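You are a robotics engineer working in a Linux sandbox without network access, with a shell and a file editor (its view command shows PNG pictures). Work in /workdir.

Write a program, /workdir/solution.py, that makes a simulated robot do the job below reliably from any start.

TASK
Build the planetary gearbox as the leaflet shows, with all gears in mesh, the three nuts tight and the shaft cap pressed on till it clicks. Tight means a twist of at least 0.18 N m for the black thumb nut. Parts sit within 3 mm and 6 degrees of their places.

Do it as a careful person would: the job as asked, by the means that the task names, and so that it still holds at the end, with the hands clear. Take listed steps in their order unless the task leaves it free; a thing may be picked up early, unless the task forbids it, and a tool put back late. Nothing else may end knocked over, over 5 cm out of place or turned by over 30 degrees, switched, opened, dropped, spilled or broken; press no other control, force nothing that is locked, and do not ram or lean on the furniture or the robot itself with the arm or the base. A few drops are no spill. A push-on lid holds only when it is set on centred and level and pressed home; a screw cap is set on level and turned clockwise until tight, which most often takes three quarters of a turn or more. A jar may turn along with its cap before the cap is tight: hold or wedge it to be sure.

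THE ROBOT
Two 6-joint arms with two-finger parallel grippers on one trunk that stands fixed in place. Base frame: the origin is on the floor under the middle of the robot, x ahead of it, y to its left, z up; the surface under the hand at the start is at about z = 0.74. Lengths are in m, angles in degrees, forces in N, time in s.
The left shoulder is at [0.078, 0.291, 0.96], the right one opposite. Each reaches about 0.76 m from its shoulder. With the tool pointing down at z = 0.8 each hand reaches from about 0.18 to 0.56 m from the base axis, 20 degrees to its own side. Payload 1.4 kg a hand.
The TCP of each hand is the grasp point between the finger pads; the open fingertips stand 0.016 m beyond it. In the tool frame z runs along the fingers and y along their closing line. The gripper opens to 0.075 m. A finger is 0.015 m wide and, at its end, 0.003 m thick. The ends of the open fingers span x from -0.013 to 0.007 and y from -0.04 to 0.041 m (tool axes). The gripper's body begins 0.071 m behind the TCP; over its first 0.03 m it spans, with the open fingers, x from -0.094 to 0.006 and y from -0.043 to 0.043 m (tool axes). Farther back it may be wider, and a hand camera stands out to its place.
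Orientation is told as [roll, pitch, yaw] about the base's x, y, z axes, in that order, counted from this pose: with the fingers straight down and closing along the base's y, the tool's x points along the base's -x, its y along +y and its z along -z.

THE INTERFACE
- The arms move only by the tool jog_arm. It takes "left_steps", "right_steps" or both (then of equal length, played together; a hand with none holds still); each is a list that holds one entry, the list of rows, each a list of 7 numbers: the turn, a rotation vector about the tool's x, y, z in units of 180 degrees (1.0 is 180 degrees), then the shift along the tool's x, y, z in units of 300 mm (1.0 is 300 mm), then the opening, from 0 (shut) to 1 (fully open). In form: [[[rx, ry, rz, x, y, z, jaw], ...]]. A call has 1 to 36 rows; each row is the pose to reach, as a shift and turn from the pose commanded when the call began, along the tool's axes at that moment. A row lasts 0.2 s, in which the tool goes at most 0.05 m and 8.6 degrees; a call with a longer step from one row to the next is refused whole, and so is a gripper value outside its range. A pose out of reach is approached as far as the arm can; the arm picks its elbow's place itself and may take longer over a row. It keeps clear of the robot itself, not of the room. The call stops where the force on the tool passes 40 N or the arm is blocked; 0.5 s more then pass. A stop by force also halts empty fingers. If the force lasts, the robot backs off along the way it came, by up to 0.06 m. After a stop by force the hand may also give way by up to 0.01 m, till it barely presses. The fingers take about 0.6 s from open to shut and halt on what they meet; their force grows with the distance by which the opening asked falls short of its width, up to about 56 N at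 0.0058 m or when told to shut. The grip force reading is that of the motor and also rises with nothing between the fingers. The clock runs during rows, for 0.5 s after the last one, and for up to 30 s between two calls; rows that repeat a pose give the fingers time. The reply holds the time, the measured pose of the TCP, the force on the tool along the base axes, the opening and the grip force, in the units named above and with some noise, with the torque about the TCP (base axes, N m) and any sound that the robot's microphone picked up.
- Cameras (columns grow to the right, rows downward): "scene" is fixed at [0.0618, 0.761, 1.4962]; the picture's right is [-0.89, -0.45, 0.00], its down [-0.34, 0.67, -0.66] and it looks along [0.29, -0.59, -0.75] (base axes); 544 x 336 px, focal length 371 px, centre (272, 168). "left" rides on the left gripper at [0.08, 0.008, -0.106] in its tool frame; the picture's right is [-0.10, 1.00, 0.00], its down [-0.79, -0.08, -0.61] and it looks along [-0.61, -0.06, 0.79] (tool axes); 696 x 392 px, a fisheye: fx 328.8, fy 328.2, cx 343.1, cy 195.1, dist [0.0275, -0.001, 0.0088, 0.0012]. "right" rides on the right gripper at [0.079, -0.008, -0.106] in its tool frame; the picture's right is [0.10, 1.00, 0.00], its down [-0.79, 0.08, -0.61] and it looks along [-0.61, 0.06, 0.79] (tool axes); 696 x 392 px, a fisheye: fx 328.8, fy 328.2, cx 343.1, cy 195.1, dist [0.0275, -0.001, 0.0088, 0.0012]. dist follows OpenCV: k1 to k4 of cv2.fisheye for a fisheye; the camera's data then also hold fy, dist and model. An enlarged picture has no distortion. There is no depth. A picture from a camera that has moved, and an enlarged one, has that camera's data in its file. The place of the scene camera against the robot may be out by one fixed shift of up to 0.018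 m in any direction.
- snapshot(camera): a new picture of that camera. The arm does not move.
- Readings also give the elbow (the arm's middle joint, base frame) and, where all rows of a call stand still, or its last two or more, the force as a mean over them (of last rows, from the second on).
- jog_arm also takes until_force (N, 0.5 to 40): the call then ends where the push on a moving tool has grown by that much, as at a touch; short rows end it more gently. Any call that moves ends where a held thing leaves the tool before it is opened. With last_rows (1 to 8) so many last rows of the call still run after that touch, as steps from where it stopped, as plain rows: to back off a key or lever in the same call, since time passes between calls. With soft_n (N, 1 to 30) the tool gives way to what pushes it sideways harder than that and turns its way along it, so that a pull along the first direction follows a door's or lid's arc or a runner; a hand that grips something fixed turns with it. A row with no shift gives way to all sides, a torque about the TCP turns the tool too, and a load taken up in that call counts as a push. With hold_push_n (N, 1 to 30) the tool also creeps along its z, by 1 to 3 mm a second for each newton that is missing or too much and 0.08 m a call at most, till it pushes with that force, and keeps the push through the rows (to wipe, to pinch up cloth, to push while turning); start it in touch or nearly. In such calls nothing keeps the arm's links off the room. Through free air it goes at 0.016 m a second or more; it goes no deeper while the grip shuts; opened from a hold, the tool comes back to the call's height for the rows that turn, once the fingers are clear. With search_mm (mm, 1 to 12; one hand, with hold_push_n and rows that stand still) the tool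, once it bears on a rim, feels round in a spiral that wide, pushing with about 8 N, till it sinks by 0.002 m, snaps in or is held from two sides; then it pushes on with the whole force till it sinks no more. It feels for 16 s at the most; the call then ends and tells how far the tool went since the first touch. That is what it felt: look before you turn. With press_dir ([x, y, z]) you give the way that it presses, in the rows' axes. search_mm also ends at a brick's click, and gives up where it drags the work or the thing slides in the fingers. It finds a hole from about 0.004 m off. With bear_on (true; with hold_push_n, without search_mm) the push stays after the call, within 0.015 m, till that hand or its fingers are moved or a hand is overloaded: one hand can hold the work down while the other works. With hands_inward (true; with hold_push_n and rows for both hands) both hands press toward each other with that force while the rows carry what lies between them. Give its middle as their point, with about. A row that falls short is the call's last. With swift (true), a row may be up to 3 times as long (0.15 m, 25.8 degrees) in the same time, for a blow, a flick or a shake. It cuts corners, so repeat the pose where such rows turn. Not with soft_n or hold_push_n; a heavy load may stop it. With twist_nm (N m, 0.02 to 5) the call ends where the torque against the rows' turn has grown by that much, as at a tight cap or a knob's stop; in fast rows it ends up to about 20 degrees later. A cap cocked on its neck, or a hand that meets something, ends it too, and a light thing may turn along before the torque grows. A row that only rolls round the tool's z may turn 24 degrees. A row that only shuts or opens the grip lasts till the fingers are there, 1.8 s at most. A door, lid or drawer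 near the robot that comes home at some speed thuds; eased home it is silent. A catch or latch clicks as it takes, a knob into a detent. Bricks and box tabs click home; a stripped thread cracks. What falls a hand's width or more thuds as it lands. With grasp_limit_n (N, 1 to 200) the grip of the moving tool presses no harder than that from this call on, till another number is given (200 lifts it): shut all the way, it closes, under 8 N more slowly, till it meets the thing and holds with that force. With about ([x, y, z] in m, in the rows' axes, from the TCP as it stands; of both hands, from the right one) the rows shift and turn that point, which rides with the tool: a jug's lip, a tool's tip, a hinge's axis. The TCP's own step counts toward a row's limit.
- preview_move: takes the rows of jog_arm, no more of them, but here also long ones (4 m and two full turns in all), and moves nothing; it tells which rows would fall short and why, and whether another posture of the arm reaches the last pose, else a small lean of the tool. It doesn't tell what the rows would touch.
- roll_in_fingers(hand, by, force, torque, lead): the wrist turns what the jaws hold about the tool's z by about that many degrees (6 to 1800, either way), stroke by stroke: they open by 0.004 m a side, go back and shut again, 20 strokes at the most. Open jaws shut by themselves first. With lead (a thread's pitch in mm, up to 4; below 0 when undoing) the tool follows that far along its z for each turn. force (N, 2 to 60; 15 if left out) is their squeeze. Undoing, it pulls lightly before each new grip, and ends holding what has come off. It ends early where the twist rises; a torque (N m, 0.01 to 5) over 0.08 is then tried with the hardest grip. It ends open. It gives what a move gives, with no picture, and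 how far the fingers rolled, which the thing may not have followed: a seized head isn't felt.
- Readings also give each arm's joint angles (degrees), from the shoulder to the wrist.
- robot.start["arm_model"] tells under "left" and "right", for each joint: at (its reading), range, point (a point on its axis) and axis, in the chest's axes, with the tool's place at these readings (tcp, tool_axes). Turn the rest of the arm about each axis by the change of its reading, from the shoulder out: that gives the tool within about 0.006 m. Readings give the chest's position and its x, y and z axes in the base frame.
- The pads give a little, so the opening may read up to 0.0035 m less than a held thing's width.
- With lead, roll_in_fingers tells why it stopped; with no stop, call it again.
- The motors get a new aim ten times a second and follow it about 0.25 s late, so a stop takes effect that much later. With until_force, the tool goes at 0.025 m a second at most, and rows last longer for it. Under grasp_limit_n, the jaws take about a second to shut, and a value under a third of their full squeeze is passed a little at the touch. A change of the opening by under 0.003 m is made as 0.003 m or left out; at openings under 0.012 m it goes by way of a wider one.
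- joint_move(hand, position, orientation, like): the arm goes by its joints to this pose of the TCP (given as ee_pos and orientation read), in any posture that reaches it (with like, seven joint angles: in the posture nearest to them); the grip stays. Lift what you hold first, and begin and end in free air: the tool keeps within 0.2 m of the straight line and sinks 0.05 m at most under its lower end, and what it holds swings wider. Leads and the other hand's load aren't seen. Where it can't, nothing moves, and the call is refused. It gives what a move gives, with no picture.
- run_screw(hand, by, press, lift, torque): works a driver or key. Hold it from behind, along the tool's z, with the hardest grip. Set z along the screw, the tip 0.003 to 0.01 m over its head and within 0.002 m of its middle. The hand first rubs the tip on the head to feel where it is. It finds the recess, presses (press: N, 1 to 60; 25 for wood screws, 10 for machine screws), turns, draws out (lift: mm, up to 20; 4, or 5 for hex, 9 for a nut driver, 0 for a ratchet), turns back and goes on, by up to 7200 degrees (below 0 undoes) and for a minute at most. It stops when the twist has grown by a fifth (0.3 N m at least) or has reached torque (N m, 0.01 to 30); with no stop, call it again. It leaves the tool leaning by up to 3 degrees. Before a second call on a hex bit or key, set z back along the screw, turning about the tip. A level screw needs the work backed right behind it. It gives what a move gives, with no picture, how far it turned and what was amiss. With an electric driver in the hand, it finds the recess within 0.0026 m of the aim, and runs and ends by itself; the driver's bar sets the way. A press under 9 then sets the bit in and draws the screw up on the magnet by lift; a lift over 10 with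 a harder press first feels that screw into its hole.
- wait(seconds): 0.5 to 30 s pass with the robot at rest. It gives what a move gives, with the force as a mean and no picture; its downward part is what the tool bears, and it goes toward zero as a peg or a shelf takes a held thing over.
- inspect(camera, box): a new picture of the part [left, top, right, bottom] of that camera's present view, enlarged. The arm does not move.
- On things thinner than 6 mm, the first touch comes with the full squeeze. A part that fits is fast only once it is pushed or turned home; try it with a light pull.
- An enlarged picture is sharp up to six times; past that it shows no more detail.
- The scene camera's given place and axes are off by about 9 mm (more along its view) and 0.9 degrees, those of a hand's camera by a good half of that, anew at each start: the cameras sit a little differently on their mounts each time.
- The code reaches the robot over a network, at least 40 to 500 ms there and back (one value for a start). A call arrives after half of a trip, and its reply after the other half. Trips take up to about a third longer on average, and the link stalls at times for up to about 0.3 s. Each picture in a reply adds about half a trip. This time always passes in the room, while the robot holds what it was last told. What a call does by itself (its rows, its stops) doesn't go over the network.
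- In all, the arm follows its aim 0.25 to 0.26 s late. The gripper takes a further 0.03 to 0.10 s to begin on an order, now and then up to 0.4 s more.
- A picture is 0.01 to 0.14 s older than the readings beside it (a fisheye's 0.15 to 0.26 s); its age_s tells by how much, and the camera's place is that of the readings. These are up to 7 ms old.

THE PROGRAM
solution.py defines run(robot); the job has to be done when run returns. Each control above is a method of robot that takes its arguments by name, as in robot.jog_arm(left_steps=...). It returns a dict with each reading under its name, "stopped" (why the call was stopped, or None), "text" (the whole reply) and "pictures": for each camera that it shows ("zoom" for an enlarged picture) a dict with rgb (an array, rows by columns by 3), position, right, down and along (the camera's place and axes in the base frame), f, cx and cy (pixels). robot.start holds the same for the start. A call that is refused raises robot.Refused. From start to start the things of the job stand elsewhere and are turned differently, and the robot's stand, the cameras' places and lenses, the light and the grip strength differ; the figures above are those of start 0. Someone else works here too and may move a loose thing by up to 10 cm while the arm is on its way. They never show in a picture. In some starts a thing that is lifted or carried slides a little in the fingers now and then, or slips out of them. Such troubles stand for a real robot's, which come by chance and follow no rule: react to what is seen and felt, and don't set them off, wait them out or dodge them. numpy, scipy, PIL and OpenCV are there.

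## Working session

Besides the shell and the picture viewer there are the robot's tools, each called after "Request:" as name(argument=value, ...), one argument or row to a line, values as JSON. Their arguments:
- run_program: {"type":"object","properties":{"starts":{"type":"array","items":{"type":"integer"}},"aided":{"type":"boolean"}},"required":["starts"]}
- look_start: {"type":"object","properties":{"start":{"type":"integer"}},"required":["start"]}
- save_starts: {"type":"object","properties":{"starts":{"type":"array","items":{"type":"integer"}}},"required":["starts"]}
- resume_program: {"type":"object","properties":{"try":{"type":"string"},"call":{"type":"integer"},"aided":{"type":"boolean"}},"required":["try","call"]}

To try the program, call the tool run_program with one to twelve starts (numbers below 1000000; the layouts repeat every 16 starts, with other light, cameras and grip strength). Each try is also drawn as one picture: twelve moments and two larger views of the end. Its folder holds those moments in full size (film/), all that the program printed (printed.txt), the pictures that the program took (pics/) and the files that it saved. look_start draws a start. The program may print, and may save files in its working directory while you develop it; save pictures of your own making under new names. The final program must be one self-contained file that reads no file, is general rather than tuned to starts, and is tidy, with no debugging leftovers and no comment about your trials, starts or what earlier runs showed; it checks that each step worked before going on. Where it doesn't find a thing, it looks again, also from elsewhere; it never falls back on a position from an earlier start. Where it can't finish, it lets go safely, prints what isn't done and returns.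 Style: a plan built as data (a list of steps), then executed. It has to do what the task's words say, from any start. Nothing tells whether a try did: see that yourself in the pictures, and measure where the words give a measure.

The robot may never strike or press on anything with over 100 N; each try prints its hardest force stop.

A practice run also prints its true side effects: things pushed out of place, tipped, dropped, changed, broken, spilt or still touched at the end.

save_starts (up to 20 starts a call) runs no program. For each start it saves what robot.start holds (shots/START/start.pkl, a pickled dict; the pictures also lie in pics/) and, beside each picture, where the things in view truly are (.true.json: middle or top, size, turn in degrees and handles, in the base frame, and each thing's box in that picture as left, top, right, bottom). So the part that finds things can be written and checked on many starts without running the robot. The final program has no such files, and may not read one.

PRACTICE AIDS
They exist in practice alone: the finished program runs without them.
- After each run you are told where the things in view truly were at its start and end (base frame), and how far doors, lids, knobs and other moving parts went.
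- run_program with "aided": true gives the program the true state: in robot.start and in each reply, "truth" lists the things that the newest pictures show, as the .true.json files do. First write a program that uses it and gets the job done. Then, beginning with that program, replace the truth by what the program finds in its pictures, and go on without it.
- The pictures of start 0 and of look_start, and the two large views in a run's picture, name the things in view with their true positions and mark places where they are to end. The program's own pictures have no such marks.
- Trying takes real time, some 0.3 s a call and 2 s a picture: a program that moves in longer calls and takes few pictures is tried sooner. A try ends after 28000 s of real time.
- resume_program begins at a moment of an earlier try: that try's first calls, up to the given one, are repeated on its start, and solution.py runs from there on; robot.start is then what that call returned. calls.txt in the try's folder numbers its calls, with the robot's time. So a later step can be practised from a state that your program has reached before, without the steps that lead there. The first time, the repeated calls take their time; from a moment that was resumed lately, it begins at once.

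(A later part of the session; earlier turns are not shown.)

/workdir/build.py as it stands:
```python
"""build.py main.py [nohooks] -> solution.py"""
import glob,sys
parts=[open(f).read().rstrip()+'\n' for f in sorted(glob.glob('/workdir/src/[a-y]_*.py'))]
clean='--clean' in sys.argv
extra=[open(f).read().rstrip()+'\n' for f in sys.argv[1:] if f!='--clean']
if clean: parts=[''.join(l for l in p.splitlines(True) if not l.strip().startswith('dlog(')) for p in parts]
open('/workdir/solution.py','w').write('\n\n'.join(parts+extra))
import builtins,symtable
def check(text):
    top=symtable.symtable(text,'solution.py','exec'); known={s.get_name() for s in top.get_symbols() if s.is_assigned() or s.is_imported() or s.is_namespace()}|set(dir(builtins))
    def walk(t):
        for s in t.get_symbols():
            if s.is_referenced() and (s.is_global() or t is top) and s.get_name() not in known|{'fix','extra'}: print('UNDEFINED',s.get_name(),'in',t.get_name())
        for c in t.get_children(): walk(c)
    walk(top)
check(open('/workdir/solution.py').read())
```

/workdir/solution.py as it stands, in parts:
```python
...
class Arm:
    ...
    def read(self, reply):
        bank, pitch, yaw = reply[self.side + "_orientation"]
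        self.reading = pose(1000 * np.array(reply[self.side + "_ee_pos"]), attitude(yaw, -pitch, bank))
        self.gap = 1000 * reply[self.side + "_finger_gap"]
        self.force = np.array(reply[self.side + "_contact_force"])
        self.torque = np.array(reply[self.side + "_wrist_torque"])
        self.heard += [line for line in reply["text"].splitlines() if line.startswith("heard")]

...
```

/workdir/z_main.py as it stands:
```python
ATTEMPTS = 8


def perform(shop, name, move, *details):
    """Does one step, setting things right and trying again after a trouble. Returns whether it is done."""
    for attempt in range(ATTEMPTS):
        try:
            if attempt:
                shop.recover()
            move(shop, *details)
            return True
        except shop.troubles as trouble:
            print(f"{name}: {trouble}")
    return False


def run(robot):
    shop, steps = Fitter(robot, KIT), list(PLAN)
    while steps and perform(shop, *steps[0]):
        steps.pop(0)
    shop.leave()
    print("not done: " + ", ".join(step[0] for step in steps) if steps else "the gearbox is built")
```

```bash
cd /workdir && cat src/b_shape.py src/d_fit.py
```

```text
# ------------------------------------------------------------------ shapes made of upright slabs


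def circle(radius, at=(0, 0)):
    return polar(radius, np.linspace(0, 360, int(24 + 2 * radius), endpoint=False)) + at


def hole(radius, at=(0, 0)):
    return circle(radius, at)[::-1]


def rotated(loop, degrees):
    return np.asarray(loop, float) @ spin(UP * degrees)[:2, :2].T


class Slab:
    """Outlines (anticlockwise) and holes (clockwise) extruded from z0 to z1."""
    CELL = 0.25

    def __init__(self, loops, z0, z1, step=1.0, tone=0, seen=True, inner=False):
        """Its edges are sought a step apart; tone is 1 if it is brighter than what lies round it and -1 if darker."""
        self.loops = [np.asarray(loop, float) for loop in loops]
        self.z0, self.z1, self.step, self.tone, self.seen, self.inner = z0, z1, step, tone, seen, inner
        corners = np.vstack(self.loops)
        self.low = corners.min(0) - 1
        self.size = np.ceil((corners.max(0) + 1 - self.low) / self.CELL).astype(int)
        self.mask = np.zeros(self.size[::-1], np.uint8)
        cv2.fillPoly(self.mask, [np.round((loop - self.low) / self.CELL * 16).astype(np.int32)
                                 for loop in self.loops], 1, shift=4)
        self.core = cv2.erode(self.mask, cv2.getStructuringElement(cv2.MORPH_ELLIPSE, (5, 5)))
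        self.middle = (corners.min(0) + corners.max(0)) / 2
        self.radius = norm(corners - self.middle).max()

    def placed(self, at):
        """This slab built in at an upright pose; an inner one then lies in deep shade."""
        loops = [rotated(loop, yaw_of(at)) + at[:2, 3] for loop in self.loops]
        return Slab(loops, self.z0 + at[2, 3], self.z1 + at[2, 3], self.step, self.tone, self.seen and not self.inner)

    def covers(self, xy, mask):
        i = np.clip(((xy - self.low) / self.CELL + 0.5).astype(int), 0, self.size - 1)
        return mask[i[..., 1], i[..., 0]] > 0

    def holds(self, p):
        return (p[:, 2] > self.z0) & (p[:, 2] < self.z1) & self.covers(p[:, :2], self.mask)

    def hides(self, p, eye):
        """Which of the points p lie behind this slab as seen from the eye."""
        hidden = np.zeros(len(p), bool)
        margin = 0.3
        if self.z1 - self.z0 < 2 * margin:
            return hidden
        ray = eye - p
        rise = np.where(np.abs(ray[:, 2]) < 1e-6, 1e-6, ray[:, 2])
        ta, tb = (self.z0 + margin - p[:, 2]) / rise, (self.z1 - margin - p[:, 2]) / rise
        run = norm(ray[:, :2]) + 1e-6
        nearest = ((self.middle - p[:, :2]) * ray[:, :2]).sum(1) / run ** 2
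        miss = norm(p[:, :2] + nearest[:, None] * ray[:, :2] - self.middle)
        half = np.sqrt(np.maximum(self.radius ** 2 - miss ** 2, 0)) / run
        t0 = np.maximum.reduce([np.minimum(ta, tb), nearest - half, np.zeros(len(p))])
        t1 = np.minimum.reduce([np.maximum(ta, tb), nearest + half, np.ones(len(p))])
        k = np.flatnonzero(t1 > t0)
        if len(k):
            count = int(np.clip(((t1 - t0) * run)[k].max() / 1.2, 4, 30))
            t = t0[k, None] + (t1 - t0)[k, None] * np.linspace(0, 1, count)
            hidden[k] = self.covers(p[k, None, :2] + t[..., None] * ray[k, None, :2], self.core).any(1)
        return hidden

    def rims(self):
        """Rows of point, outward normal, and +1 on the top rim or -1 on the bottom rim."""
        rows = []
        for loop in self.loops:
            side = np.roll(loop, -1, 0) - loop
            ends = np.r_[0, np.cumsum(norm(side))]
            count = max(12, int(ends[-1] / self.step))
            s = (np.arange(count) + 0.5) * ends[-1] / count
            k = np.searchsorted(ends, s) - 1
            along = side[k] / norm(side[k])[:, None]
            xy = loop[k] + along * (s - ends[k])[:, None]
            for z, face in ((self.z1, 1), (self.z0, -1)):
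                rows.append(np.c_[xy, np.full(count, z), along[:, 1], -along[:, 0], np.tile([0, face], (count, 1))])
        return np.vstack(rows)

    def skin(self):
        """Points all over the walls, some 2.5 mm apart."""
        xy = self.rims()
        xy = xy[xy[:, 6] > 0][::max(1, int(2.5 / self.step)), :2]
        return np.vstack([np.c_[xy, np.full(len(xy), z)] for z in np.arange(self.z1, self.z0, -5.0)])

    def flanks(self, eye):
        """Rows as in rims, with 0 last, along the upright edges of the silhouette."""
        rows = [np.zeros((0, 7))]
        z = np.arange(self.z0 + 1, self.z1 - 0.5, self.step)
        for loop in self.loops:
            side = np.roll(loop, -1, 0) - loop
            out = np.c_[side[:, 1], -side[:, 0]] / norm(side)[:, None]
            facing = ((eye[:2] - loop) * out).sum(1) > 0
            before = np.roll(out, 1, 0)
            convex = before[:, 0] * out[:, 1] - before[:, 1] * out[:, 0] > 0
            for k in np.flatnonzero((facing != np.roll(facing, 1)) & convex):
                n = (out[k] + before[k]) / norm(out[k] + before[k])
                rows.append(np.c_[np.tile(loop[k], (len(z), 1)), z, np.tile([*n, 0, 0], (len(z), 1))])
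        return np.vstack(rows)


class Shape:
    """A rigid part: its slabs, the turn after which it looks the same, and its colour."""

    def __init__(self, slabs, period=0, colour=None):
        self.slabs, self.period, self.colour = slabs, period, colour
        self.rims = [self.exposed(s, s.rims()) if s.seen else np.zeros((0, 7)) for s in slabs]
        self.radius = max(norm(np.vstack(s.loops)).max() for s in slabs)
        self.height = max(s.z1 for s in slabs)
        self.skin = np.vstack([s.skin() for s in slabs if s.z1 - s.z0 > 1])

    def joined(self, other, at):
        """This shape with another one fixed to it, whose colour it takes on if that is a large one."""
        colour = other.colour if other.radius > self.radius / 2 else self.colour
        return Shape([*self.slabs, *(slab.placed(at) for slab in other.slabs)], self.period, colour)

    def exposed(self, slab, rows):
        probe = rows[:, :3] + rows[:, 3:6] * 0.4 - np.outer(rows[:, 6], UP) * 0.3
        buried = np.zeros(len(rows), bool)
        for other in self.slabs:
            if other is not slab:
                buried |= other.holds(probe)
        return rows[~buried]

    def hides(self, p, eye):
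        hidden = np.zeros(len(p), bool)
        for slab in self.slabs:
            k = np.flatnonzero(~hidden)
            hidden[k] = slab.hides(p[k], eye)
        return hidden

    def edges(self, eye):
        """The edges in sight of the eye. Rows of point, direction along, direction away, is-silhouette, tone."""
        found = []
        for slab, rims in zip(self.slabs, self.rims):
            if not slab.seen:
                continue
            rows = np.vstack([rims, self.exposed(slab, slab.flanks(eye))])
            point, out, face = rows[:, :3], rows[:, 3:6], rows[:, 6]
            wall, level = ((eye - point) * out).sum(1) > 0, (eye[2] - point[:, 2]) * face > 0
            silhouette = (face == 0) | (wall != level)
            along = np.where(face[:, None] == 0, UP, out @ [[0, 1, 0], [-1, 0, 0], [0, 0, 0]])
            rows = np.c_[point, along, out + np.outer(face, UP), silhouette, slab.tone * silhouette]
            found.append(rows[wall | level | (face == 0)])
        rows = np.vstack(found)
        return rows[~self.hides(rows[:, :3] + 0.15 * rows[:, 6:9] * (1, 1, 0), eye)]


class Fallen:
    """A shape that has fallen onto one side (an azimuth). It is told in an upright frame in which its top lies toward -x."""

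    def __init__(self, shape, lean, side, *handles):
        """A handle is a point of the shape to grip, the width there, and the direction of closing in this frame."""
        self.shape, self.lean, self.side = shape, lean, side
        self.rest = self.leaning(lean)
        self.skin = apply(self.rest, shape.skin)
        self.radius, self.height = norm(self.skin[:, :2]).max(), self.skin[:, 2].max()
        self.period, self.colour = shape.period if lean == 180 else 360, shape.colour
        self.grips = [(apply(self.rest, point)[:2], closing, width, max(apply(self.rest, point)[2] - 5.5, 1.5))
                      for point, width, closing in handles]

    def leaning(self, lean):
        """The shape's pose in this frame if it touched the ground leaning by some degrees."""
        turn = spin((0, -lean, 0)) @ spin(UP * (180 - self.side))
        points = np.vstack([slab.rims()[:, :3] for slab in self.shape.slabs]) @ turn.T
        return pose(-points.min(0) - np.ptp(points, axis=0) * (0.5, 0.5, 0), turn)

    def hides(self, p, eye):
        return self.shape.hides(apply(inverse(self.rest), p), apply(inverse(self.rest), eye))

    def edges(self, eye):
        rows, turn = self.shape.edges(apply(inverse(self.rest), eye)), self.rest[:3, :3]
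        return np.c_[apply(self.rest, rows[:, :3]), rows[:, 3:6] @ turn.T, rows[:, 6:9] @ turn.T, rows[:, 9:]]
# ------------------------------------------------------------------ fitting shapes to pictures


class View:
    """A picture without distortion, and the camera's pose when it was taken."""

    def __init__(self, rgb, f, cx, cy, camera):
        self.rgb = np.asarray(rgb, np.float32)
        self.f, self.centre, self.camera = f, np.array([cx, cy]), camera
        grey = self.rgb.mean(2, keepdims=True)
        scale = 1 / max(np.percentile(grey, 85), 40)
        self.signal = cv2.GaussianBlur(np.dstack([grey, self.rgb - grey]) * scale, (0, 0), 1.0)
        self.fields = {}

    def project(self, points):
        p = apply(inverse(self.camera), points)
        return self.f * p[..., :2] / np.maximum(p[..., 2:], 1) + self.centre

    def ray(self, pixel):
        return self.camera[:3, :3] @ np.r_[(np.asarray(pixel) - self.centre) / self.f, 1]

    def on_level(self, pixel, z):
        ray, eye = self.ray(pixel), self.camera[:3, 3]
        return eye + ray * (z - eye[2]) / ray[2]

    def inside(self, pixels, margin=4):
        return ((pixels > margin) & (pixels < np.array(self.rgb.shape[1::-1]) - 1 - margin)).all(-1)

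    def scale_at(self, point):
        """Pixels to the millimetre."""
        return self.f / apply(inverse(self.camera), point)[2]

    def directions(self, shrink):
        """Edge directions (as doubled angles) of the picture made smaller, fading with weak contrast."""
        if shrink not in self.fields:
            small = cv2.GaussianBlur(self.signal, (0, 0), 0.5 * shrink)[::shrink, ::shrink]
            gx, gy = (cv2.Sobel(small, cv2.CV_32F, *d, scale=1 / 8) for d in ((1, 0), (0, 1)))
            c, s = (gx * gx - gy * gy).sum(2), 2 * (gx * gy).sum(2)
            strength = np.hypot(c, s)
            fade = 1 / (np.sqrt(strength + 1e-9) * (np.sqrt(strength) + 0.03))
            self.fields[shrink] = [cv2.GaussianBlur(a * fade, (0, 0), 0.7) for a in (c, s)]
        return self.fields[shrink]


class Outline:
    """The edges of a posed shape that a view should show, less those that other bodies hide."""

    def __init__(self, view, shape, at, others=()):
        eye = view.camera[:3, 3]
        rows = shape.edges(apply(inverse(at), eye))
        world = apply(at, rows[:, :3])
        keep = view.inside(view.project(world))
        for other, other_at in others:
            k = np.flatnonzero(keep)
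            keep[k] = ~other.hides(apply(inverse(other_at), world[k]), apply(inverse(other_at), eye))
        self.view, rows = view, rows[keep]
        self.points, self.along, self.away, self.tone = rows[:, :3], rows[:, 3:6], rows[:, 6:9], rows[:, 10]
        self.weight = np.where(rows[:, 9] > 0, 1.0, 0.35)
        self.place(at)

    def place(self, at):
        self.pixels = self.view.project(apply(at, self.points))
        along, away = (self.view.project(apply(at, self.points + 0.05 * d)) - self.pixels for d in (self.along, self.away))
        self.normals = np.c_[along[:, 1], -along[:, 0]] / (norm(along)[:, None] + 1e-9)
        self.normals *= np.where((away * self.normals).sum(1) < 0, -1, 1)[:, None]

    def slopes(self, at):
        """How far each edge moves across itself, in pixels, for each unit of a nudge of the pose."""
        columns = [self.view.project(apply(nudged(at, 0.01 * e), self.points)) - self.pixels for e in np.eye(6)]
        return np.stack([(c * self.normals).sum(1) for c in columns], 1) / 0.01

    def agreement(self, padded, shrink, span):
        """How well the edges' directions agree with the picture's for every shift of up to span cells."""
        cells = np.round(np.clip(self.pixels, 0, np.array(self.view.rgb.shape[1::-1]) - 1 - shrink) / shrink).astype(int)
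        low, size = cells.min(0), np.ptp(cells, axis=0) + 1
        nx, ny = self.normals.T
        total = 0
        for field, value in zip(padded, (nx * nx - ny * ny, 2 * nx * ny)):
            stencil = np.zeros(size[::-1], np.float32)
            np.add.at(stencil, tuple((cells - low).T[::-1]), value * self.weight / self.weight.sum())
            window = field[low[1] + 1:low[1] + size[1] + 2 * span + 1, low[0] + 1:low[0] + size[0] + 2 * span + 1]
            total = total + cv2.matchTemplate(window, stencil, cv2.TM_CCORR)
        return total

    def peaks(self, reach):
        """Edges of the picture within reach across each edge of the shape: their offsets and strengths."""
        s = np.arange(-reach - 2, reach + 3, dtype=np.float32)
        at = self.pixels[:, None] + s[None, :, None] * self.normals[:, None]
        side = self.normals[:, None, ::-1] * [1.5, -1.5]
        strip = sum(cv2.remap(self.view.signal, (at + k * side).astype(np.float32), None, cv2.INTER_LINEAR,
                              borderMode=cv2.BORDER_REPLICATE) for k in (-1, 0, 1)) / 3
        change = (strip[:, 2:] - strip[:, :-2]) / 2
        g = norm(change)
        a, b, c = g[:, :-2], g[:, 1:-1], g[:, 2:]
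        offset = s[2:-2] + 0.5 * (a - c) / np.minimum(a - 2 * b + c, -1e-9)
        peak = (b >= a) & (b > c)
        strength = np.where(peak, b * b / (b * b + 0.015 ** 2) * (b / b.max(1, keepdims=True).clip(1e-6)) ** 0.5, 0)
        wrong_way = change[:, 1:-1, 0] * self.tone[:, None] > 0
        return np.where(peak, offset, 0), np.where(wrong_way, 0.15 * strength, strength)


class Fit:
    """A pose found in a view, its spread (covariance of a nudge), and the share of edges that agree."""

    def __init__(self, at, spread, score, count):
        self.at, self.spread, self.score, self.count = at, spread, score, count


def spread_of(shift, turn):
    return np.diag(np.r_[np.broadcast_to(shift, 3), np.broadcast_to(turn, 3)].astype(float) ** 2)


def match(offsets, strengths, width):
    """For each edge the offset that it is drawn to, and how sure that is."""
    likely = strengths * np.exp(-0.5 * (offsets / width) ** 2)
    best = likely.argmax(1)[:, None]
    top = np.take_along_axis(likely, best, 1)[:, 0]
    return np.take_along_axis(offsets, best, 1)[:, 0], top * top / (likely.sum(1) + 0.1)


def refine(view, shape, at, prior, spread, others=(), reach=1.5):
    """Pulls a shape's edges onto the picture's from within reach (mm), weighed against a prior pose."""
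    firm = np.linalg.inv(spread)
    scale = view.scale_at(at[:3, 3])
    for width in np.geomspace(max(reach * scale, 2.0), max(0.12 * scale, 0.9), 5):
        outline = Outline(view, shape, at, others)
        count = len(outline.points)
        if count < 20:
            return Fit(prior, spread, 0.0, count)
        for _ in range(3):
            offsets, strengths = outline.peaks(int(2.5 * width + 2))
            offset, sure = match(offsets, strengths, width)
            own_axes = np.kron(np.eye(2), at[:3, :3].T @ prior[:3, :3])
            slopes = outline.slopes(at) @ own_axes
            weight = sure * outline.weight / (0.1 * scale + 0.3) ** 2 * min(0.25, 60 / count)
            information = slopes.T @ (slopes * weight[:, None]) + firm
            step = np.linalg.solve(information, slopes.T @ (weight * offset) - firm @ difference(at, prior))
            at = nudged(at, own_axes @ step)
            outline.place(at)
    near = (strengths * (np.abs(offsets) < max(1.5, 0.25 * scale))).max(1)
    return Fit(at, np.linalg.inv(information), (near * outline.weight).sum() / outline.weight.sum(), count)


def search(view, shape, at, reach, yaws=(0,), others=(), keep=3, depth=0.0):
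    """The likeliest poses among shifts across (reach) and along (depth) the line of sight and turns about the axis."""
    scale = view.scale_at(at[:3, 3])
    shrink = max(1, int(round(scale * np.clip(shape.radius / 30, 0.45, 1.3))))
    span = int(np.ceil(reach * scale / shrink))
    padded = [np.pad(a, span + 1) for a in view.directions(shrink)]
    ray = at[:3, 3] - view.camera[:3, 3]
    step = 1.5 * shrink / scale / shape.radius
    count = int(depth / norm(ray) / step + 0.5)
    found = []
    for yaw in yaws:
        outline = Outline(view, shape, at @ upright((0, 0, 0), yaw), others)
        for farther in step * np.arange(-count, count + 1) if len(outline.points) >= 20 else ():
            trial = shifted(at @ upright((0, 0, 0), yaw), farther * ray)
            outline.place(trial)
            total = outline.agreement(padded, shrink, span)
            tops = np.argwhere(total == cv2.dilate(total, np.ones((7, 7))))
            for y, x in sorted(tops, key=lambda t: -total[tuple(t)])[:keep]:
                across = np.array([x - span, y - span]) * shrink / scale
                found.append((total[y, x], yaw, across, shifted(trial, view.camera[:3, :2] @ across * (1 + farther))))
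    chosen = []
    for _, yaw, across, trial in sorted(found, key=lambda f: -f[0]):
        if len(chosen) < keep and not any(norm(across - a) < 3 and abs(wrap(yaw - y, shape.period or 360)) < 9
                                          for y, a, _ in chosen):
            chosen.append((yaw, across, trial))
    return [trial for _, _, trial in chosen]


def best_fit(view, shape, expected, spread, others=(), most=30.0):
    """The best fit within the spread of an expected pose, searching where that is wide."""
    across, ray = expected[:3, :3].T @ view.camera[:3, :2], apply(inverse(expected), view.camera[:3, 3])
    depth = 2 * np.sqrt(ray @ spread[:3, :3] @ ray) / norm(ray)
    reach = min(3 * np.sqrt(np.linalg.eigvalsh(across.T @ spread[:3, :3] @ across).max()), most)
    turn, step = min(3 * np.sqrt(spread[5, 5]), shape.period / 2), min(7.5, 150 / shape.radius)
    yaws = step * np.arange(-int(turn / step), int(turn / step) + 1)
    starts = [expected] if reach < 10 and turn < 20 else []
    if reach > 2.5 or len(yaws) > 1:
        starts += search(view, shape, expected, reach, yaws, others, 2, depth)
    firm = np.linalg.inv(spread)

    def merit(fit):
        step = difference(fit.at, expected)
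        return fit.score - 0.006 * step @ firm @ step

    fits = [refine(view, shape, at, expected, spread, others, 1.2 + shape.radius * reach / 1200) for at in starts]
    return max(fits, key=merit, default=Fit(expected, spread, 0.0, 0))
```

```bash
cd /workdir && python build.py --clean z_main.py && cp solution.py solution_final_v11.py && rm -rf src_v11 && cp -r src src_v11 && python -m py_compile solution.py && wc -l solution.py && grep -n "dlog\|DEV\|open(\|pickle\|truth" solution.py; awk 'length>140' solution.py | wc -l; python -m pyflakes solution.py 2>&1 | head; python - <<'E'
import ast,re,collections
s=open('/workdir/solution.py').read(); t=ast.parse(s)
names=[n.name for n in ast.walk(t) if isinstance(n,(ast.FunctionDef,ast.ClassDef))]+[x.id for n in t.body if isinstance(n,ast.Assign) for tg in n.targets for x in ast.walk(tg) if isinstance(x,ast.Name)]
print('unused:',[n for n in set(names) if len(re.findall(r'\b'+n+r'\b',s))<2])
E
```

```text
1986 solution.py
0
python3.13: No module named pyflakes
unused: []
```

Request:
run_program(
  starts=[122,123,124,125,126,127,128,129,130,131,132,133],
)

```text
start 122: the program ran to its end; ended at 1769 s after 756 calls; force stops 0; side effects: none; picture: runs/044_start122/film.png
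truly, at the start (base frame, m): gearbox base middle [0.529, 0.043, 0.795], turned -97.0 degrees; red planet carrier middle [0.406, 0.23, 0.758], turned -78.0 degrees; yellow planet carrier middle [0.576, 0.244, 0.767], turned -103.0 degrees; ring gear middle [0.419, 0.39, 0.758], turned -116.0 degrees; planet gear middle [0.387, -0.11, 0.753], turned -90.0 degrees; planet gear middle [0.387, -0.178, 0.753], turned -73.0 degrees; planet gear middle [0.387, -0.246, 0.753], turned -56.0 degrees; ring gear middle [0.567, 0.409, 0.758], turned -88.0 degrees; planet gear middle [0.455, -0.114, 0.753], turned -81.0 degrees; planet gear middle [0.455, -0.182, 0.753], turned -64.0 degrees; planet gear middle [0.455, -0.25, 0.753], turned -47.0 degrees; sun gear middle [0.39, -0.32, 0.767], turned -90.0 degrees; gearbox bridge middle [0.562, -0.285, 0.748], turned -82.0 degrees; crank handle middle [0.602, -0.129, 0.76], turned -94.0 degrees; white spacer middle [0.467, 0.301, 0.749], turned -88.0 degrees; white spacer middle [0.49, 0.254, 0.749], turned -88.0 degrees
truly, at the end (base frame, m): gearbox base middle [0.422, 0.058, 0.795], turned -111.0 degrees; red planet carrier middle [0.415, 0.061, 0.768], turned -110.0 degrees; yellow planet carrier middle [0.422, 0.066, 0.787], turned -173.0 degrees; ring gear middle [0.43, 0.056, 0.778], turned -111.0 degrees; planet gear middle [0.446, 0.078, 0.773], turned -169.0 degrees; planet gear middle [0.399, 0.041, 0.801], turned 44.0 degrees; planet gear middle [0.45, 0.047, 0.801], turned 14.0 degrees; ring gear middle [0.416, 0.054, 0.806], turned 129.0 degrees; planet gear middle [0.427, 0.029, 0.773], turned -80.0 degrees; planet gear middle [0.395, 0.069, 0.773], turned -170.0 degrees; planet gear middle [0.419, 0.089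, 0.801], turned 104.0 degrees; sun gear middle [0.422, 0.059, 0.815], turned 1.0 degrees; gearbox bridge middle [0.42, 0.074, 0.824], turned 9.0 degrees; crank handle middle [0.414, 0.044, 0.844], turned -119.0 degrees; white spacer middle [0.375, 0.019, 0.759], turned -88.0 degrees; white spacer middle [0.413, 0.119, 0.759], turned -96.0 degrees
the gearbox is built

start 123: the program ran to its end; ended at 1896 s after 845 calls; force stops 0; side effects: none; picture: runs/044_start123/film.png
truly, at the start (base frame, m): gearbox base middle [0.416, 0.053, 0.795], turned -95.0 degrees; red planet carrier middle [0.304, 0.283, 0.758], turned -80.0 degrees; yellow planet carrier middle [0.474, 0.291, 0.767], turned -105.0 degrees; ring gear middle [0.322, 0.443, 0.758], turned -118.0 degrees; planet gear middle [0.287, -0.11, 0.753], turned -90.0 degrees; planet gear middle [0.287, -0.178, 0.753], turned -73.0 degrees; planet gear middle [0.287, -0.246, 0.753], turned -56.0 degrees; ring gear middle [0.471, 0.456, 0.758], turned -90.0 degrees; planet gear middle [0.355, -0.114, 0.753], turned -81.0 degrees; planet gear middle [0.355, -0.182, 0.753], turned -64.0 degrees; planet gear middle [0.355, -0.25, 0.753], turned -47.0 degrees; sun gear middle [0.29, -0.32, 0.767], turned -90.0 degrees; gearbox bridge middle [0.462, -0.285, 0.748], turned -82.0 degrees; crank handle middle [0.495, -0.127, 0.76], turned 161.0 degrees; white spacer middle [0.366, 0.352, 0.749], turned -90.0 degrees; white spacer middle [0.388, 0.304, 0.749], turned -90.0 degrees
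truly, at the end (base frame, m): gearbox base middle [0.331, 0.042, 0.795], turned -111.0 degrees; red planet carrier middle [0.332, 0.034, 0.768], turned 12.0 degrees; yellow planet carrier middle [0.338, 0.044, 0.787], turned 109.0 degrees; ring gear middle [0.329, 0.05, 0.806], turned 9.0 degrees; planet gear middle [0.353, 0.061, 0.773], turned -146.0 degrees; planet gear middle [0.308, 0.061, 0.801], turned -39.0 degrees; planet gear middle [0.359, 0.051, 0.801], turned -129.0 degrees; ring gear middle [0.324, 0.037, 0.778], turned 129.0 degrees; planet gear middle [0.336, 0.012, 0.773], turned -85.0 degrees; sun gear middle [0.33, 0.042, 0.815], turned -133.0 degrees; gearbox bridge middle [0.328, 0.057, 0.824], turned 9.0 degrees; crank handle middle [0.314, 0.046, 0.844], turned 167.0 degrees; white spacer middle [0.32, 0.103, 0.759], turned 105.0 degrees; white spacer middle [0.283, 0.003, 0.759], turned -147.0 degrees; white spacer middle [0.389, 0.021, 0.759], turned -90.0 degrees; black thumb nut middle [0.321, 0.103, 0.835], turned -144.0 degrees
the cap on the shaft: the grip on the cap missed
the cap on the shaft: the grip on the cap missed
the cap on the shaft: the grip on the cap missed
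the cap on the shaft: the grip on the cap missed
the cap on the shaft: the grip on the cap missed
the cap on the shaft: the grip on the cap missed
the cap on the shaft: the grip on the cap missed
the cap on the shaft: the cap doesn't lie as it did
not done: the cap on the shaft, pressing the cap home

start 124: the program ran to its end; ended at 1661 s after 737 calls; force stops 0; side effects: none; picture: runs/044_start124/film.png
truly, at the start (base frame, m): gearbox base middle [0.388, 0.109, 0.795], turned -87.0 degrees; red planet carrier middle [0.309, 0.269, 0.758], turned -78.0 degrees; yellow planet carrier middle [0.479, 0.285, 0.767], turned -103.0 degrees; ring gear middle [0.32, 0.429, 0.758], turned -116.0 degrees; planet gear middle [0.278, -0.065, 0.753], turned -92.0 degrees; planet gear middle [0.275, -0.133, 0.753], turned -75.0 degrees; planet gear middle [0.272, -0.201, 0.753], turned -58.0 degrees; ring gear middle [0.468, 0.45, 0.758], turned -88.0 degrees; planet gear middle [0.346, -0.072, 0.753], turned -83.0 degrees; planet gear middle [0.343, -0.139, 0.753], turned -66.0 degrees; planet gear middle [0.34, -0.207, 0.753], turned -49.0 degrees; sun gear middle [0.272, -0.275, 0.767], turned -92.0 degrees; gearbox bridge middle [0.446, -0.247, 0.748], turned -84.0 degrees; crank handle middle [0.703, -0.173, 0.756], turned -118.0 degrees; white spacer middle [0.369, 0.341, 0.749], turned -88.0 degrees; white spacer middle [0.393, 0.294, 0.749], turned -88.0 degrees
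truly, at the end (base frame, m): gearbox base middle [0.324, 0.106, 0.795], turned -98.0 degrees; red planet carrier middle [0.325, 0.099, 0.768], turned 9.0 degrees; yellow planet carrier middle [0.318, 0.102, 0.787], turned -59.0 degrees; ring gear middle [0.321, 0.114, 0.806], turned 22.0 degrees; planet gear middle [0.296, 0.117, 0.773], turned 106.0 degrees; planet gear middle [0.348, 0.125, 0.773], turned 18.0 degrees; planet gear middle [0.299, 0.091, 0.801], turned -148.0 degrees; ring gear middle [0.332, 0.105, 0.778], turned -98.0 degrees; planet gear middle [0.329, 0.077, 0.773], turned -133.0 degrees; planet gear middle [0.323, 0.136, 0.801], turned -58.0 degrees; planet gear middle [0.35, 0.092, 0.801], turned 1.0 degrees; sun gear middle [0.324, 0.106, 0.815], turned 1.0 degrees; gearbox bridge middle [0.319, 0.121, 0.824], turned 22.0 degrees; crank handle middle [0.316, 0.092, 0.844], turned -119.0 degrees; white spacer middle [0.286, 0.058, 0.759], turned -89.0 degrees; white spacer middle [0.385, 0.097, 0.759], turned -26.0 degrees
the gearbox is built

start 125: the program ran to its end; ended at 2058 s after 750 calls; force stops 0; side effects: none; picture: runs/044_start125/film.png
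truly, at the start (base frame, m): gearbox base middle [0.441, 0.083, 0.795], turned 0.0 degrees; red planet carrier middle [0.338, 0.303, 0.758], turned -81.0 degrees; yellow planet carrier middle [0.508, 0.307, 0.767], turned -106.0 degrees; ring gear middle [0.36, 0.462, 0.758], turned -119.0 degrees; planet gear middle [0.337, -0.06, 0.753], turned -90.0 degrees; planet gear middle [0.337, -0.128, 0.753], turned -73.0 degrees; planet gear middle [0.337, -0.196, 0.753], turned -56.0 degrees; ring gear middle [0.509, 0.472, 0.758], turned -91.0 degrees; planet gear middle [0.405, -0.064, 0.753], turned -81.0 degrees; planet gear middle [0.405, -0.132, 0.753], turned -64.0 degrees; planet gear middle [0.405, -0.2, 0.753], turned -47.0 degrees; sun gear middle [0.34, -0.27, 0.767], turned -90.0 degrees; gearbox bridge middle [0.512, -0.235, 0.748], turned -82.0 degrees; crank handle middle [0.547, -0.098, 0.76], turned -35.0 degrees; white spacer middle [0.402, 0.371, 0.749], turned -91.0 degrees; white spacer middle [0.423, 0.322, 0.749], turned -91.0 degrees
truly, at the end (base frame, m): gearbox base middle [0.378, 0.091, 0.795], turned 13.0 degrees; red planet carrier middle [0.38, 0.083, 0.768], turned 10.0 degrees; yellow planet carrier middle [0.378, 0.098, 0.787], turned -175.0 degrees; ring gear middle [0.377, 0.098, 0.806], turned 12.0 degrees; planet gear middle [0.384, 0.061, 0.773], turned -74.0 degrees; planet gear middle [0.376, 0.12, 0.801], turned -63.0 degrees; planet gear middle [0.354, 0.073, 0.801], turned -123.0 degrees; ring gear middle [0.386, 0.088, 0.778], turned -108.0 degrees; planet gear middle [0.35, 0.1, 0.773], turned -75.0 degrees; planet gear middle [0.401, 0.11, 0.773], turned 76.0 degrees; planet gear middle [0.405, 0.078, 0.801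], turned -3.0 degrees; sun gear middle [0.379, 0.09, 0.815], turned -106.0 degrees; gearbox bridge middle [0.375, 0.106, 0.824], turned 12.0 degrees; crank handle middle [0.395, 0.094, 0.844], turned 14.0 degrees; white spacer middle [0.333, 0.049, 0.759], turned -94.0 degrees; white spacer middle [0.437, 0.072, 0.759], turned -28.0 degrees
a lower planet: the planet can't be brought to its seat as it is held
the gearbox is built

start 126: the program ran to its end; ended at 1767 s after 741 calls; force stops 0; side effects: none; picture: runs/044_start126/film.png
truly, at the start (base frame, m): gearbox base middle [0.396, 0.097, 0.795], turned -85.0 degrees; red planet carrier middle [0.281, 0.307, 0.758], turned -89.0 degrees; yellow planet carrier middle [0.451, 0.289, 0.767], turned -114.0 degrees; ring gear middle [0.323, 0.462, 0.758], turned -127.0 degrees; planet gear middle [0.279, -0.063, 0.753], turned -89.0 degrees; planet gear middle [0.28, -0.131, 0.753], turned -72.0 degrees; planet gear middle [0.282, -0.199, 0.753], turned -55.0 degrees; ring gear middle [0.472, 0.453, 0.758], turned -99.0 degrees; planet gear middle [0.347, -0.066, 0.753], turned -80.0 degrees; planet gear middle [0.349, -0.134, 0.753], turned -63.0 degrees; planet gear middle [0.35, -0.202, 0.753], turned -46.0 degrees; sun gear middle [0.287, -0.273, 0.767], turned -89.0 degrees; gearbox bridge middle [0.458, -0.234, 0.748], turned -81.0 degrees; crank handle middle [0.494, -0.078, 0.76], turned -93.0 degrees; white spacer middle [0.353, 0.366, 0.749], turned -99.0 degrees; white spacer middle [0.368, 0.315, 0.749], turned -99.0 degrees
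truly, at the end (base frame, m): gearbox base middle [0.34, 0.096, 0.795], turned -111.0 degrees; red planet carrier middle [0.347, 0.1, 0.768], turned 115.0 degrees; yellow planet carrier middle [0.339, 0.104, 0.787], turned -169.0 degrees; ring gear middle [0.339, 0.105, 0.806], turned 9.0 degrees; planet gear middle [0.316, 0.114, 0.773], turned -51.0 degrees; planet gear middle [0.338, 0.067, 0.773], turned -113.0 degrees; planet gear middle [0.334, 0.126, 0.801], turned 95.0 degrees; ring gear middle [0.347, 0.094, 0.778], turned -111.0 degrees; planet gear middle [0.368, 0.109, 0.773], turned 9.0 degrees; planet gear middle [0.318, 0.077, 0.801], turned -146.0 degrees; planet gear middle [0.369, 0.087, 0.801], turned 5.0 degrees; sun gear middle [0.34, 0.096, 0.815], turned -101.0 degrees; gearbox bridge middle [0.337, 0.112, 0.824], turned 9.0 degrees; crank handle middle [0.338, 0.08, 0.844], turned -100.0 degrees; white spacer middle [0.293, 0.057, 0.759], turned 84.0 degrees; white spacer middle [0.398, 0.074, 0.759], turned -66.0 degrees
a spacer on a post: the spacer isn't seen where it was
the gearbox is built

start 127: the program ran to its end; ended at 1551 s after 674 calls; force stops 0; side effects: none; picture: runs/044_start127/film.png
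truly, at the start (base frame, m): gearbox base middle [0.419, 0.213, 0.795], turned 82.0 degrees; red planet carrier middle [0.354, 0.374, 0.758], turned -80.0 degrees; yellow planet carrier middle [0.524, 0.382, 0.767], turned -105.0 degrees; ring gear middle [0.371, 0.533, 0.758], turned -118.0 degrees; planet gear middle [0.337, 0.04, 0.753], turned -90.0 degrees; planet gear middle [0.337, -0.028, 0.753], turned -73.0 degrees; planet gear middle [0.337, -0.096, 0.753], turned -56.0 degrees; ring gear middle [0.52, 0.547, 0.758], turned -90.0 degrees; planet gear middle [0.405, 0.036, 0.753], turned -81.0 degrees; planet gear middle [0.405, -0.032, 0.753], turned -64.0 degrees; planet gear middle [0.405, -0.1, 0.753], turned -47.0 degrees; sun gear middle [0.34, -0.17, 0.767], turned -90.0 degrees; gearbox bridge middle [0.512, -0.135, 0.748], turned -82.0 degrees; crank handle middle [0.547, 0.013, 0.76], turned -4.0 degrees; white spacer middle [0.416, 0.443, 0.749], turned -90.0 degrees; white spacer middle [0.438, 0.395, 0.749], turned -90.0 degrees
truly, at the end (base frame, m): gearbox base middle [0.363, 0.215, 0.795], turned 91.0 degrees; red planet carrier middle [0.359, 0.221, 0.768], turned -145.0 degrees; yellow planet carrier middle [0.356, 0.216, 0.787], turned -102.0 degrees; ring gear middle [0.355, 0.215, 0.778], turned 91.0 degrees; planet gear middle [0.351, 0.187, 0.773], turned 51.0 degrees; planet gear middle [0.393, 0.217, 0.773], turned -7.0 degrees; planet gear middle [0.383, 0.237, 0.801], turned 86.0 degrees; ring gear middle [0.367, 0.209, 0.806], turned -149.0 degrees; planet gear middle [0.346, 0.239, 0.773], turned -96.0 degrees; planet gear middle [0.334, 0.221, 0.801], turned -4.0 degrees; planet gear middle [0.372, 0.186, 0.801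], turned -62.0 degrees; sun gear middle [0.363, 0.215, 0.815], turned -20.0 degrees; gearbox bridge middle [0.371, 0.229, 0.824], turned -29.0 degrees; crank handle middle [0.366, 0.199, 0.844], turned -80.0 degrees; white spacer middle [0.301, 0.214, 0.759], turned -33.0 degrees; white spacer middle [0.395, 0.161, 0.759], turned -65.0 degrees
the gearbox is built

start 128: the program ran to its end; ended at 1792 s after 729 calls; force stops 0; side effects: none; picture: runs/044_start128/film.png
truly, at the start (base frame, m): gearbox base middle [0.459, 0.153, 0.795], turned -80.0 degrees; red planet carrier middle [0.34, 0.321, 0.758], turned -81.0 degrees; yellow planet carrier middle [0.511, 0.327, 0.767], turned -106.0 degrees; ring gear middle [0.36, 0.48, 0.758], turned -119.0 degrees; planet gear middle [0.337, -0.01, 0.753], turned -90.0 degrees; planet gear middle [0.337, -0.078, 0.753], turned -73.0 degrees; planet gear middle [0.337, -0.146, 0.753], turned -56.0 degrees; ring gear middle [0.509, 0.492, 0.758], turned -91.0 degrees; planet gear middle [0.405, -0.014, 0.753], turned -81.0 degrees; planet gear middle [0.405, -0.082, 0.753], turned -64.0 degrees; planet gear middle [0.405, -0.15, 0.753], turned -47.0 degrees; sun gear middle [0.34, -0.22, 0.767], turned -90.0 degrees; gearbox bridge middle [0.512, -0.185, 0.748], turned -82.0 degrees; crank handle middle [0.551, -0.073, 0.76], turned -148.0 degrees; white spacer middle [0.404, 0.389, 0.749], turned -91.0 degrees; white spacer middle [0.425, 0.341, 0.749], turned -91.0 degrees
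truly, at the end (base frame, m): gearbox base middle [0.384, 0.149, 0.795], turned -84.0 degrees; red planet carrier middle [0.376, 0.15, 0.768], turned -95.0 degrees; yellow planet carrier middle [0.379, 0.143, 0.787], turned -40.0 degrees; ring gear middle [0.38, 0.142, 0.778], turned 157.0 degrees; planet gear middle [0.354, 0.152, 0.773], turned -30.0 degrees; planet gear middle [0.401, 0.174, 0.773], turned 60.0 degrees; planet gear middle [0.374, 0.178, 0.801], turned -79.0 degrees; ring gear middle [0.38, 0.142, 0.806], turned 156.0 degrees; planet gear middle [0.396, 0.122, 0.773], turned -61.0 degrees; planet gear middle [0.364, 0.126, 0.801], turned 69.0 degrees; planet gear middle [0.413, 0.144, 0.801], turned 10.0 degrees; sun gear middle [0.384, 0.149, 0.815], turned -120.0 degrees; gearbox bridge middle [0.399, 0.151, 0.824], turned -83.0 degrees; crank handle middle [0.376, 0.135, 0.844], turned -120.0 degrees; white spacer middle [0.359, 0.092, 0.759], turned -75.0 degrees; white spacer middle [0.445, 0.155, 0.759], turned -38.0 degrees
a lower planet: the grip on the planet missed
the cap on the shaft: the grip on the cap missed
the cap on the shaft: the cap doesn't lie as it did
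the gearbox is built

start 129: the program ran to its end; ended at 1753 s after 703 calls; force stops 0; side effects: none; picture: runs/044_start129/film.png
truly, at the start (base frame, m): gearbox base middle [0.427, 0.047, 0.795], turned -104.0 degrees; red planet carrier middle [0.292, 0.272, 0.758], turned -84.0 degrees; yellow planet carrier middle [0.462, 0.268, 0.767], turned -109.0 degrees; ring gear middle [0.32, 0.43, 0.758], turned -122.0 degrees; planet gear middle [0.287, -0.11, 0.753], turned -90.0 degrees; planet gear middle [0.287, -0.178, 0.753], turned -73.0 degrees; planet gear middle [0.287, -0.246, 0.753], turned -56.0 degrees; ring gear middle [0.47, 0.433, 0.758], turned -94.0 degrees; planet gear middle [0.355, -0.114, 0.753], turned -81.0 degrees; planet gear middle [0.355, -0.182, 0.753], turned -64.0 degrees; planet gear middle [0.355, -0.25, 0.753], turned -47.0 degrees; sun gear middle [0.29, -0.32, 0.767], turned -90.0 degrees; gearbox bridge middle [0.462, -0.285, 0.748], turned -82.0 degrees; crank handle middle [0.515, -0.128, 0.76], turned 121.0 degrees; white spacer middle [0.359, 0.337, 0.749], turned -94.0 degrees; white spacer middle [0.377, 0.287, 0.749], turned -94.0 degrees
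truly, at the end (base frame, m): gearbox base middle [0.326, 0.048, 0.795], turned -105.0 degrees; red planet carrier middle [0.329, 0.042, 0.768], turned 30.0 degrees; yellow planet carrier middle [0.331, 0.053, 0.787], turned 132.0 degrees; ring gear middle [0.323, 0.056, 0.806], turned 16.0 degrees; planet gear middle [0.34, 0.074, 0.773], turned 17.0 degrees; planet gear middle [0.331, 0.019, 0.801], turned -96.0 degrees; planet gear middle [0.347, 0.067, 0.801], turned 54.0 degrees; ring gear middle [0.333, 0.046, 0.778], turned -104.0 degrees; planet gear middle [0.34, 0.022, 0.773], turned 108.0 degrees; planet gear middle [0.296, 0.057, 0.801], turned -158.0 degrees; sun gear middle [0.325, 0.048, 0.815], turned 29.0 degrees; gearbox bridge middle [0.321, 0.063, 0.824], turned 16.0 degrees; crank handle middle [0.311, 0.056, 0.844], turned 149.0 degrees; white spacer middle [0.282, 0.004, 0.759], turned -85.0 degrees; white spacer middle [0.386, 0.033, 0.759], turned -25.0 degrees; white spacer middle [0.309, 0.107, 0.759], turned -80.0 degrees
the gearbox is built

start 130: the program ran to its end; ended at 1790 s after 794 calls; force stops 0; side effects: none; picture: runs/044_start130/film.png
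truly, at the start (base frame, m): gearbox base middle [0.342, 0.106, 0.795], turned 15.0 degrees; red planet carrier middle [0.258, 0.319, 0.758], turned -80.0 degrees; yellow planet carrier middle [0.428, 0.326, 0.767], turned -105.0 degrees; ring gear middle [0.276, 0.479, 0.758], turned -118.0 degrees; planet gear middle [0.237, -0.06, 0.753], turned -90.0 degrees; planet gear middle [0.237, -0.128, 0.753], turned -73.0 degrees; planet gear middle [0.237, -0.196, 0.753], turned -56.0 degrees; ring gear middle [0.426, 0.491, 0.758], turned -90.0 degrees; planet gear middle [0.305, -0.064, 0.753], turned -81.0 degrees; planet gear middle [0.305, -0.132, 0.753], turned -64.0 degrees; planet gear middle [0.305, -0.2, 0.753], turned -47.0 degrees; sun gear middle [0.24, -0.27, 0.767], turned -90.0 degrees; gearbox bridge middle [0.412, -0.235, 0.748], turned -82.0 degrees; crank handle middle [0.44, -0.076, 0.76], turned -70.0 degrees; white spacer middle [0.321, 0.388, 0.749], turned -90.0 degrees; white spacer middle [0.342, 0.34, 0.749], turned -90.0 degrees
truly, at the end (base frame, m): gearbox base middle [0.336, 0.109, 0.795], turned 20.0 degrees; red planet carrier middle [0.337, 0.102, 0.768], turned 7.0 degrees; yellow planet carrier middle [0.33, 0.113, 0.787], turned -122.0 degrees; ring gear middle [0.333, 0.117, 0.806], turned 20.0 degrees; planet gear middle [0.339, 0.08, 0.773], turned -75.0 degrees; planet gear middle [0.36, 0.127, 0.773], turned 46.0 degrees; planet gear middle [0.311, 0.125, 0.801], turned 2.0 degrees; ring gear middle [0.344, 0.108, 0.778], turned -100.0 degrees; planet gear middle [0.309, 0.121, 0.773], turned -45.0 degrees; planet gear middle [0.362, 0.123, 0.801], turned 64.0 degrees; planet gear middle [0.335, 0.08, 0.801], turned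 -56.0 degrees; sun gear middle [0.336, 0.109, 0.815], turned -98.0 degrees; gearbox bridge middle [0.331, 0.124, 0.824], turned 20.0 degrees; crank handle middle [0.333, 0.093, 0.844], turned -99.0 degrees; white spacer middle [0.316, 0.168, 0.759], turned 40.0 degrees; black thumb nut middle [0.397, 0.098, 0.835], turned -150.0 degrees
the yellow carrier: the yellow carrier isn't seen where it was
the gearbox is built

start 131: the program ran to its end; ended at 1863 s after 699 calls; force stops 0; side effects: none; picture: runs/044_start131/film.png
truly, at the start (base frame, m): gearbox base middle [0.381, 0.171, 0.795], turned -8.0 degrees; red planet carrier middle [0.299, 0.358, 0.758], turned -81.0 degrees; yellow planet carrier middle [0.469, 0.364, 0.767], turned -106.0 degrees; ring gear middle [0.318, 0.517, 0.758], turned -119.0 degrees; planet gear middle [0.287, -0.01, 0.753], turned -90.0 degrees; planet gear middle [0.287, -0.078, 0.753], turned -73.0 degrees; planet gear middle [0.287, -0.146, 0.753], turned -56.0 degrees; ring gear middle [0.467, 0.53, 0.758], turned -91.0 degrees; planet gear middle [0.355, -0.014, 0.753], turned -81.0 degrees; planet gear middle [0.355, -0.082, 0.753], turned -64.0 degrees; planet gear middle [0.355, -0.15, 0.753], turned -47.0 degrees; sun gear middle [0.29, -0.22, 0.767], turned -90.0 degrees; gearbox bridge middle [0.462, -0.185, 0.748], turned -82.0 degrees; crank handle middle [0.489, -0.03, 0.76], turned -68.0 degrees; white spacer middle [0.362, 0.427, 0.749], turned -91.0 degrees; white spacer middle [0.384, 0.378, 0.749], turned -91.0 degrees
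truly, at the end (base frame, m): gearbox base middle [0.339, 0.18, 0.795], turned -34.0 degrees; red planet carrier middle [0.338, 0.187, 0.768], turned -168.0 degrees; yellow planet carrier middle [0.339, 0.187, 0.787], turned 179.0 degrees; ring gear middle [0.343, 0.173, 0.806], turned -154.0 degrees; planet gear middle [0.317, 0.16, 0.773], turned -125.0 degrees; planet gear middle [0.368, 0.17, 0.773], turned -35.0 degrees; planet gear middle [0.313, 0.165, 0.801], turned 51.0 degrees; ring gear middle [0.331, 0.18, 0.778], turned 86.0 degrees; planet gear middle [0.333, 0.209, 0.773], turned 85.0 degrees; planet gear middle [0.34, 0.209, 0.801], turned -69.0 degrees; planet gear middle [0.365, 0.165, 0.801], turned -10.0 degrees; sun gear middle [0.339, 0.18, 0.815], turned -142.0 degrees; gearbox bridge middle [0.348, 0.193, 0.824], turned -34.0 degrees; crank handle middle [0.342, 0.164, 0.844], turned -82.0 degrees; white spacer middle [0.374, 0.231, 0.759], turned -151.0 degrees; white spacer middle [0.278, 0.184, 0.759], turned -38.0 degrees
the yellow carrier: the yellow carrier isn't seen where it was
the gearbox is built

start 132: the program ran to its end; ended at 1763 s after 683 calls; force stops 0; side effects: none; picture: runs/044_start132/film.png
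truly, at the start (base frame, m): gearbox base middle [0.511, 0.107, 0.795], turned -160.0 degrees; red planet carrier middle [0.33, 0.287, 0.758], turned -81.0 degrees; yellow planet carrier middle [0.5, 0.292, 0.767], turned -106.0 degrees; ring gear middle [0.35, 0.446, 0.758], turned -119.0 degrees; planet gear middle [0.33, -0.057, 0.753], turned -94.0 degrees; planet gear middle [0.325, -0.125, 0.753], turned -77.0 degrees; planet gear middle [0.321, -0.192, 0.753], turned -60.0 degrees; ring gear middle [0.499, 0.457, 0.758], turned -91.0 degrees; planet gear middle [0.397, -0.065, 0.753], turned -85.0 degrees; planet gear middle [0.393, -0.133, 0.753], turned -68.0 degrees; planet gear middle [0.389, -0.201, 0.753], turned -51.0 degrees; sun gear middle [0.319, -0.267, 0.767], turned -94.0 degrees; gearbox bridge middle [0.494, -0.242, 0.748], turned -86.0 degrees; crank handle middle [0.543, -0.09, 0.76], turned -98.0 degrees; white spacer middle [0.394, 0.355, 0.749], turned -91.0 degrees; white spacer middle [0.415, 0.306, 0.749], turned -91.0 degrees
truly, at the end (base frame, m): gearbox base middle [0.344, 0.105, 0.795], turned -164.0 degrees; red planet carrier middle [0.342, 0.112, 0.768], turned -162.0 degrees; yellow planet carrier middle [0.337, 0.106, 0.787], turned -98.0 degrees; ring gear middle [0.35, 0.111, 0.778], turned -44.0 degrees; planet gear middle [0.374, 0.099, 0.773], turned -46.0 degrees; planet gear middle [0.363, 0.128, 0.801], turned -115.0 degrees; planet gear middle [0.315, 0.109, 0.801], turned -176.0 degrees; ring gear middle [0.346, 0.098, 0.806], turned -164.0 degrees; planet gear middle [0.335, 0.133, 0.773], turned -106.0 degrees; planet gear middle [0.324, 0.083, 0.773], turned -107.0 degrees; planet gear middle [0.355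, 0.077, 0.801], turned 126.0 degrees; sun gear middle [0.344, 0.105, 0.815], turned -172.0 degrees; gearbox bridge middle [0.355, 0.116, 0.824], turned -44.0 degrees; crank handle middle [0.354, 0.092, 0.844], turned -52.0 degrees; white spacer middle [0.387, 0.15, 0.759], turned 36.0 degrees; white spacer middle [0.284, 0.12, 0.759], turned -34.0 degrees
the gearbox is built

start 133: the program ran to its end; ended at 1863 s after 734 calls; force stops 0; side effects: none; picture: runs/044_start133/film.png
truly, at the start (base frame, m): gearbox base middle [0.58, 0.16, 0.795], turned -19.0 degrees; red planet carrier middle [0.38, 0.371, 0.758], turned -87.0 degrees; yellow planet carrier middle [0.55, 0.359, 0.767], turned -112.0 degrees; ring gear middle [0.417, 0.528, 0.758], turned -125.0 degrees; planet gear middle [0.384, -0.012, 0.753], turned -92.0 degrees; planet gear middle [0.382, -0.08, 0.753], turned -75.0 degrees; planet gear middle [0.38, -0.148, 0.753], turned -58.0 degrees; ring gear middle [0.566, 0.523, 0.758], turned -97.0 degrees; planet gear middle [0.452, -0.018, 0.753], turned -83.0 degrees; planet gear middle [0.45, -0.086, 0.753], turned -66.0 degrees; planet gear middle [0.447, -0.154, 0.753], turned -49.0 degrees; sun gear middle [0.38, -0.222, 0.767], turned -92.0 degrees; gearbox bridge middle [0.554, -0.192, 0.748], turned -84.0 degrees; crank handle middle [0.591, -0.041, 0.76], turned 6.0 degrees; white spacer middle [0.451, 0.433, 0.749], turned -97.0 degrees; white spacer middle [0.467, 0.382, 0.749], turned -97.0 degrees
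truly, at the end (base frame, m): gearbox base middle [0.409, 0.168, 0.795], turned -25.0 degrees; red planet carrier middle [0.404, 0.174, 0.768], turned -146.0 degrees; yellow planet carrier middle [0.408, 0.175, 0.787], turned -178.0 degrees; ring gear middle [0.4, 0.168, 0.778], turned 95.0 degrees; planet gear middle [0.439, 0.17, 0.773], turned 8.0 degrees; planet gear middle [0.392, 0.193, 0.773], turned -53.0 degrees; planet gear middle [0.407, 0.198, 0.801], turned -78.0 degrees; ring gear middle [0.413, 0.162, 0.806], turned -145.0 degrees; planet gear middle [0.396, 0.141, 0.773], turned 36.0 degrees; planet gear middle [0.383, 0.152, 0.801], turned 11.0 degrees; planet gear middle [0.435, 0.154, 0.801], turned -18.0 degrees; sun gear middle [0.409, 0.168, 0.815], turned -99.0 degrees; gearbox bridge middle [0.415, 0.182, 0.824], turned -25.0 degrees; crank handle middle [0.425, 0.174, 0.844], turned 20.0 degrees; white spacer middle [0.347, 0.163, 0.759], turned 164.0 degrees; white spacer middle [0.444, 0.118, 0.759], turned -79.0 degrees
the gearbox is built
```

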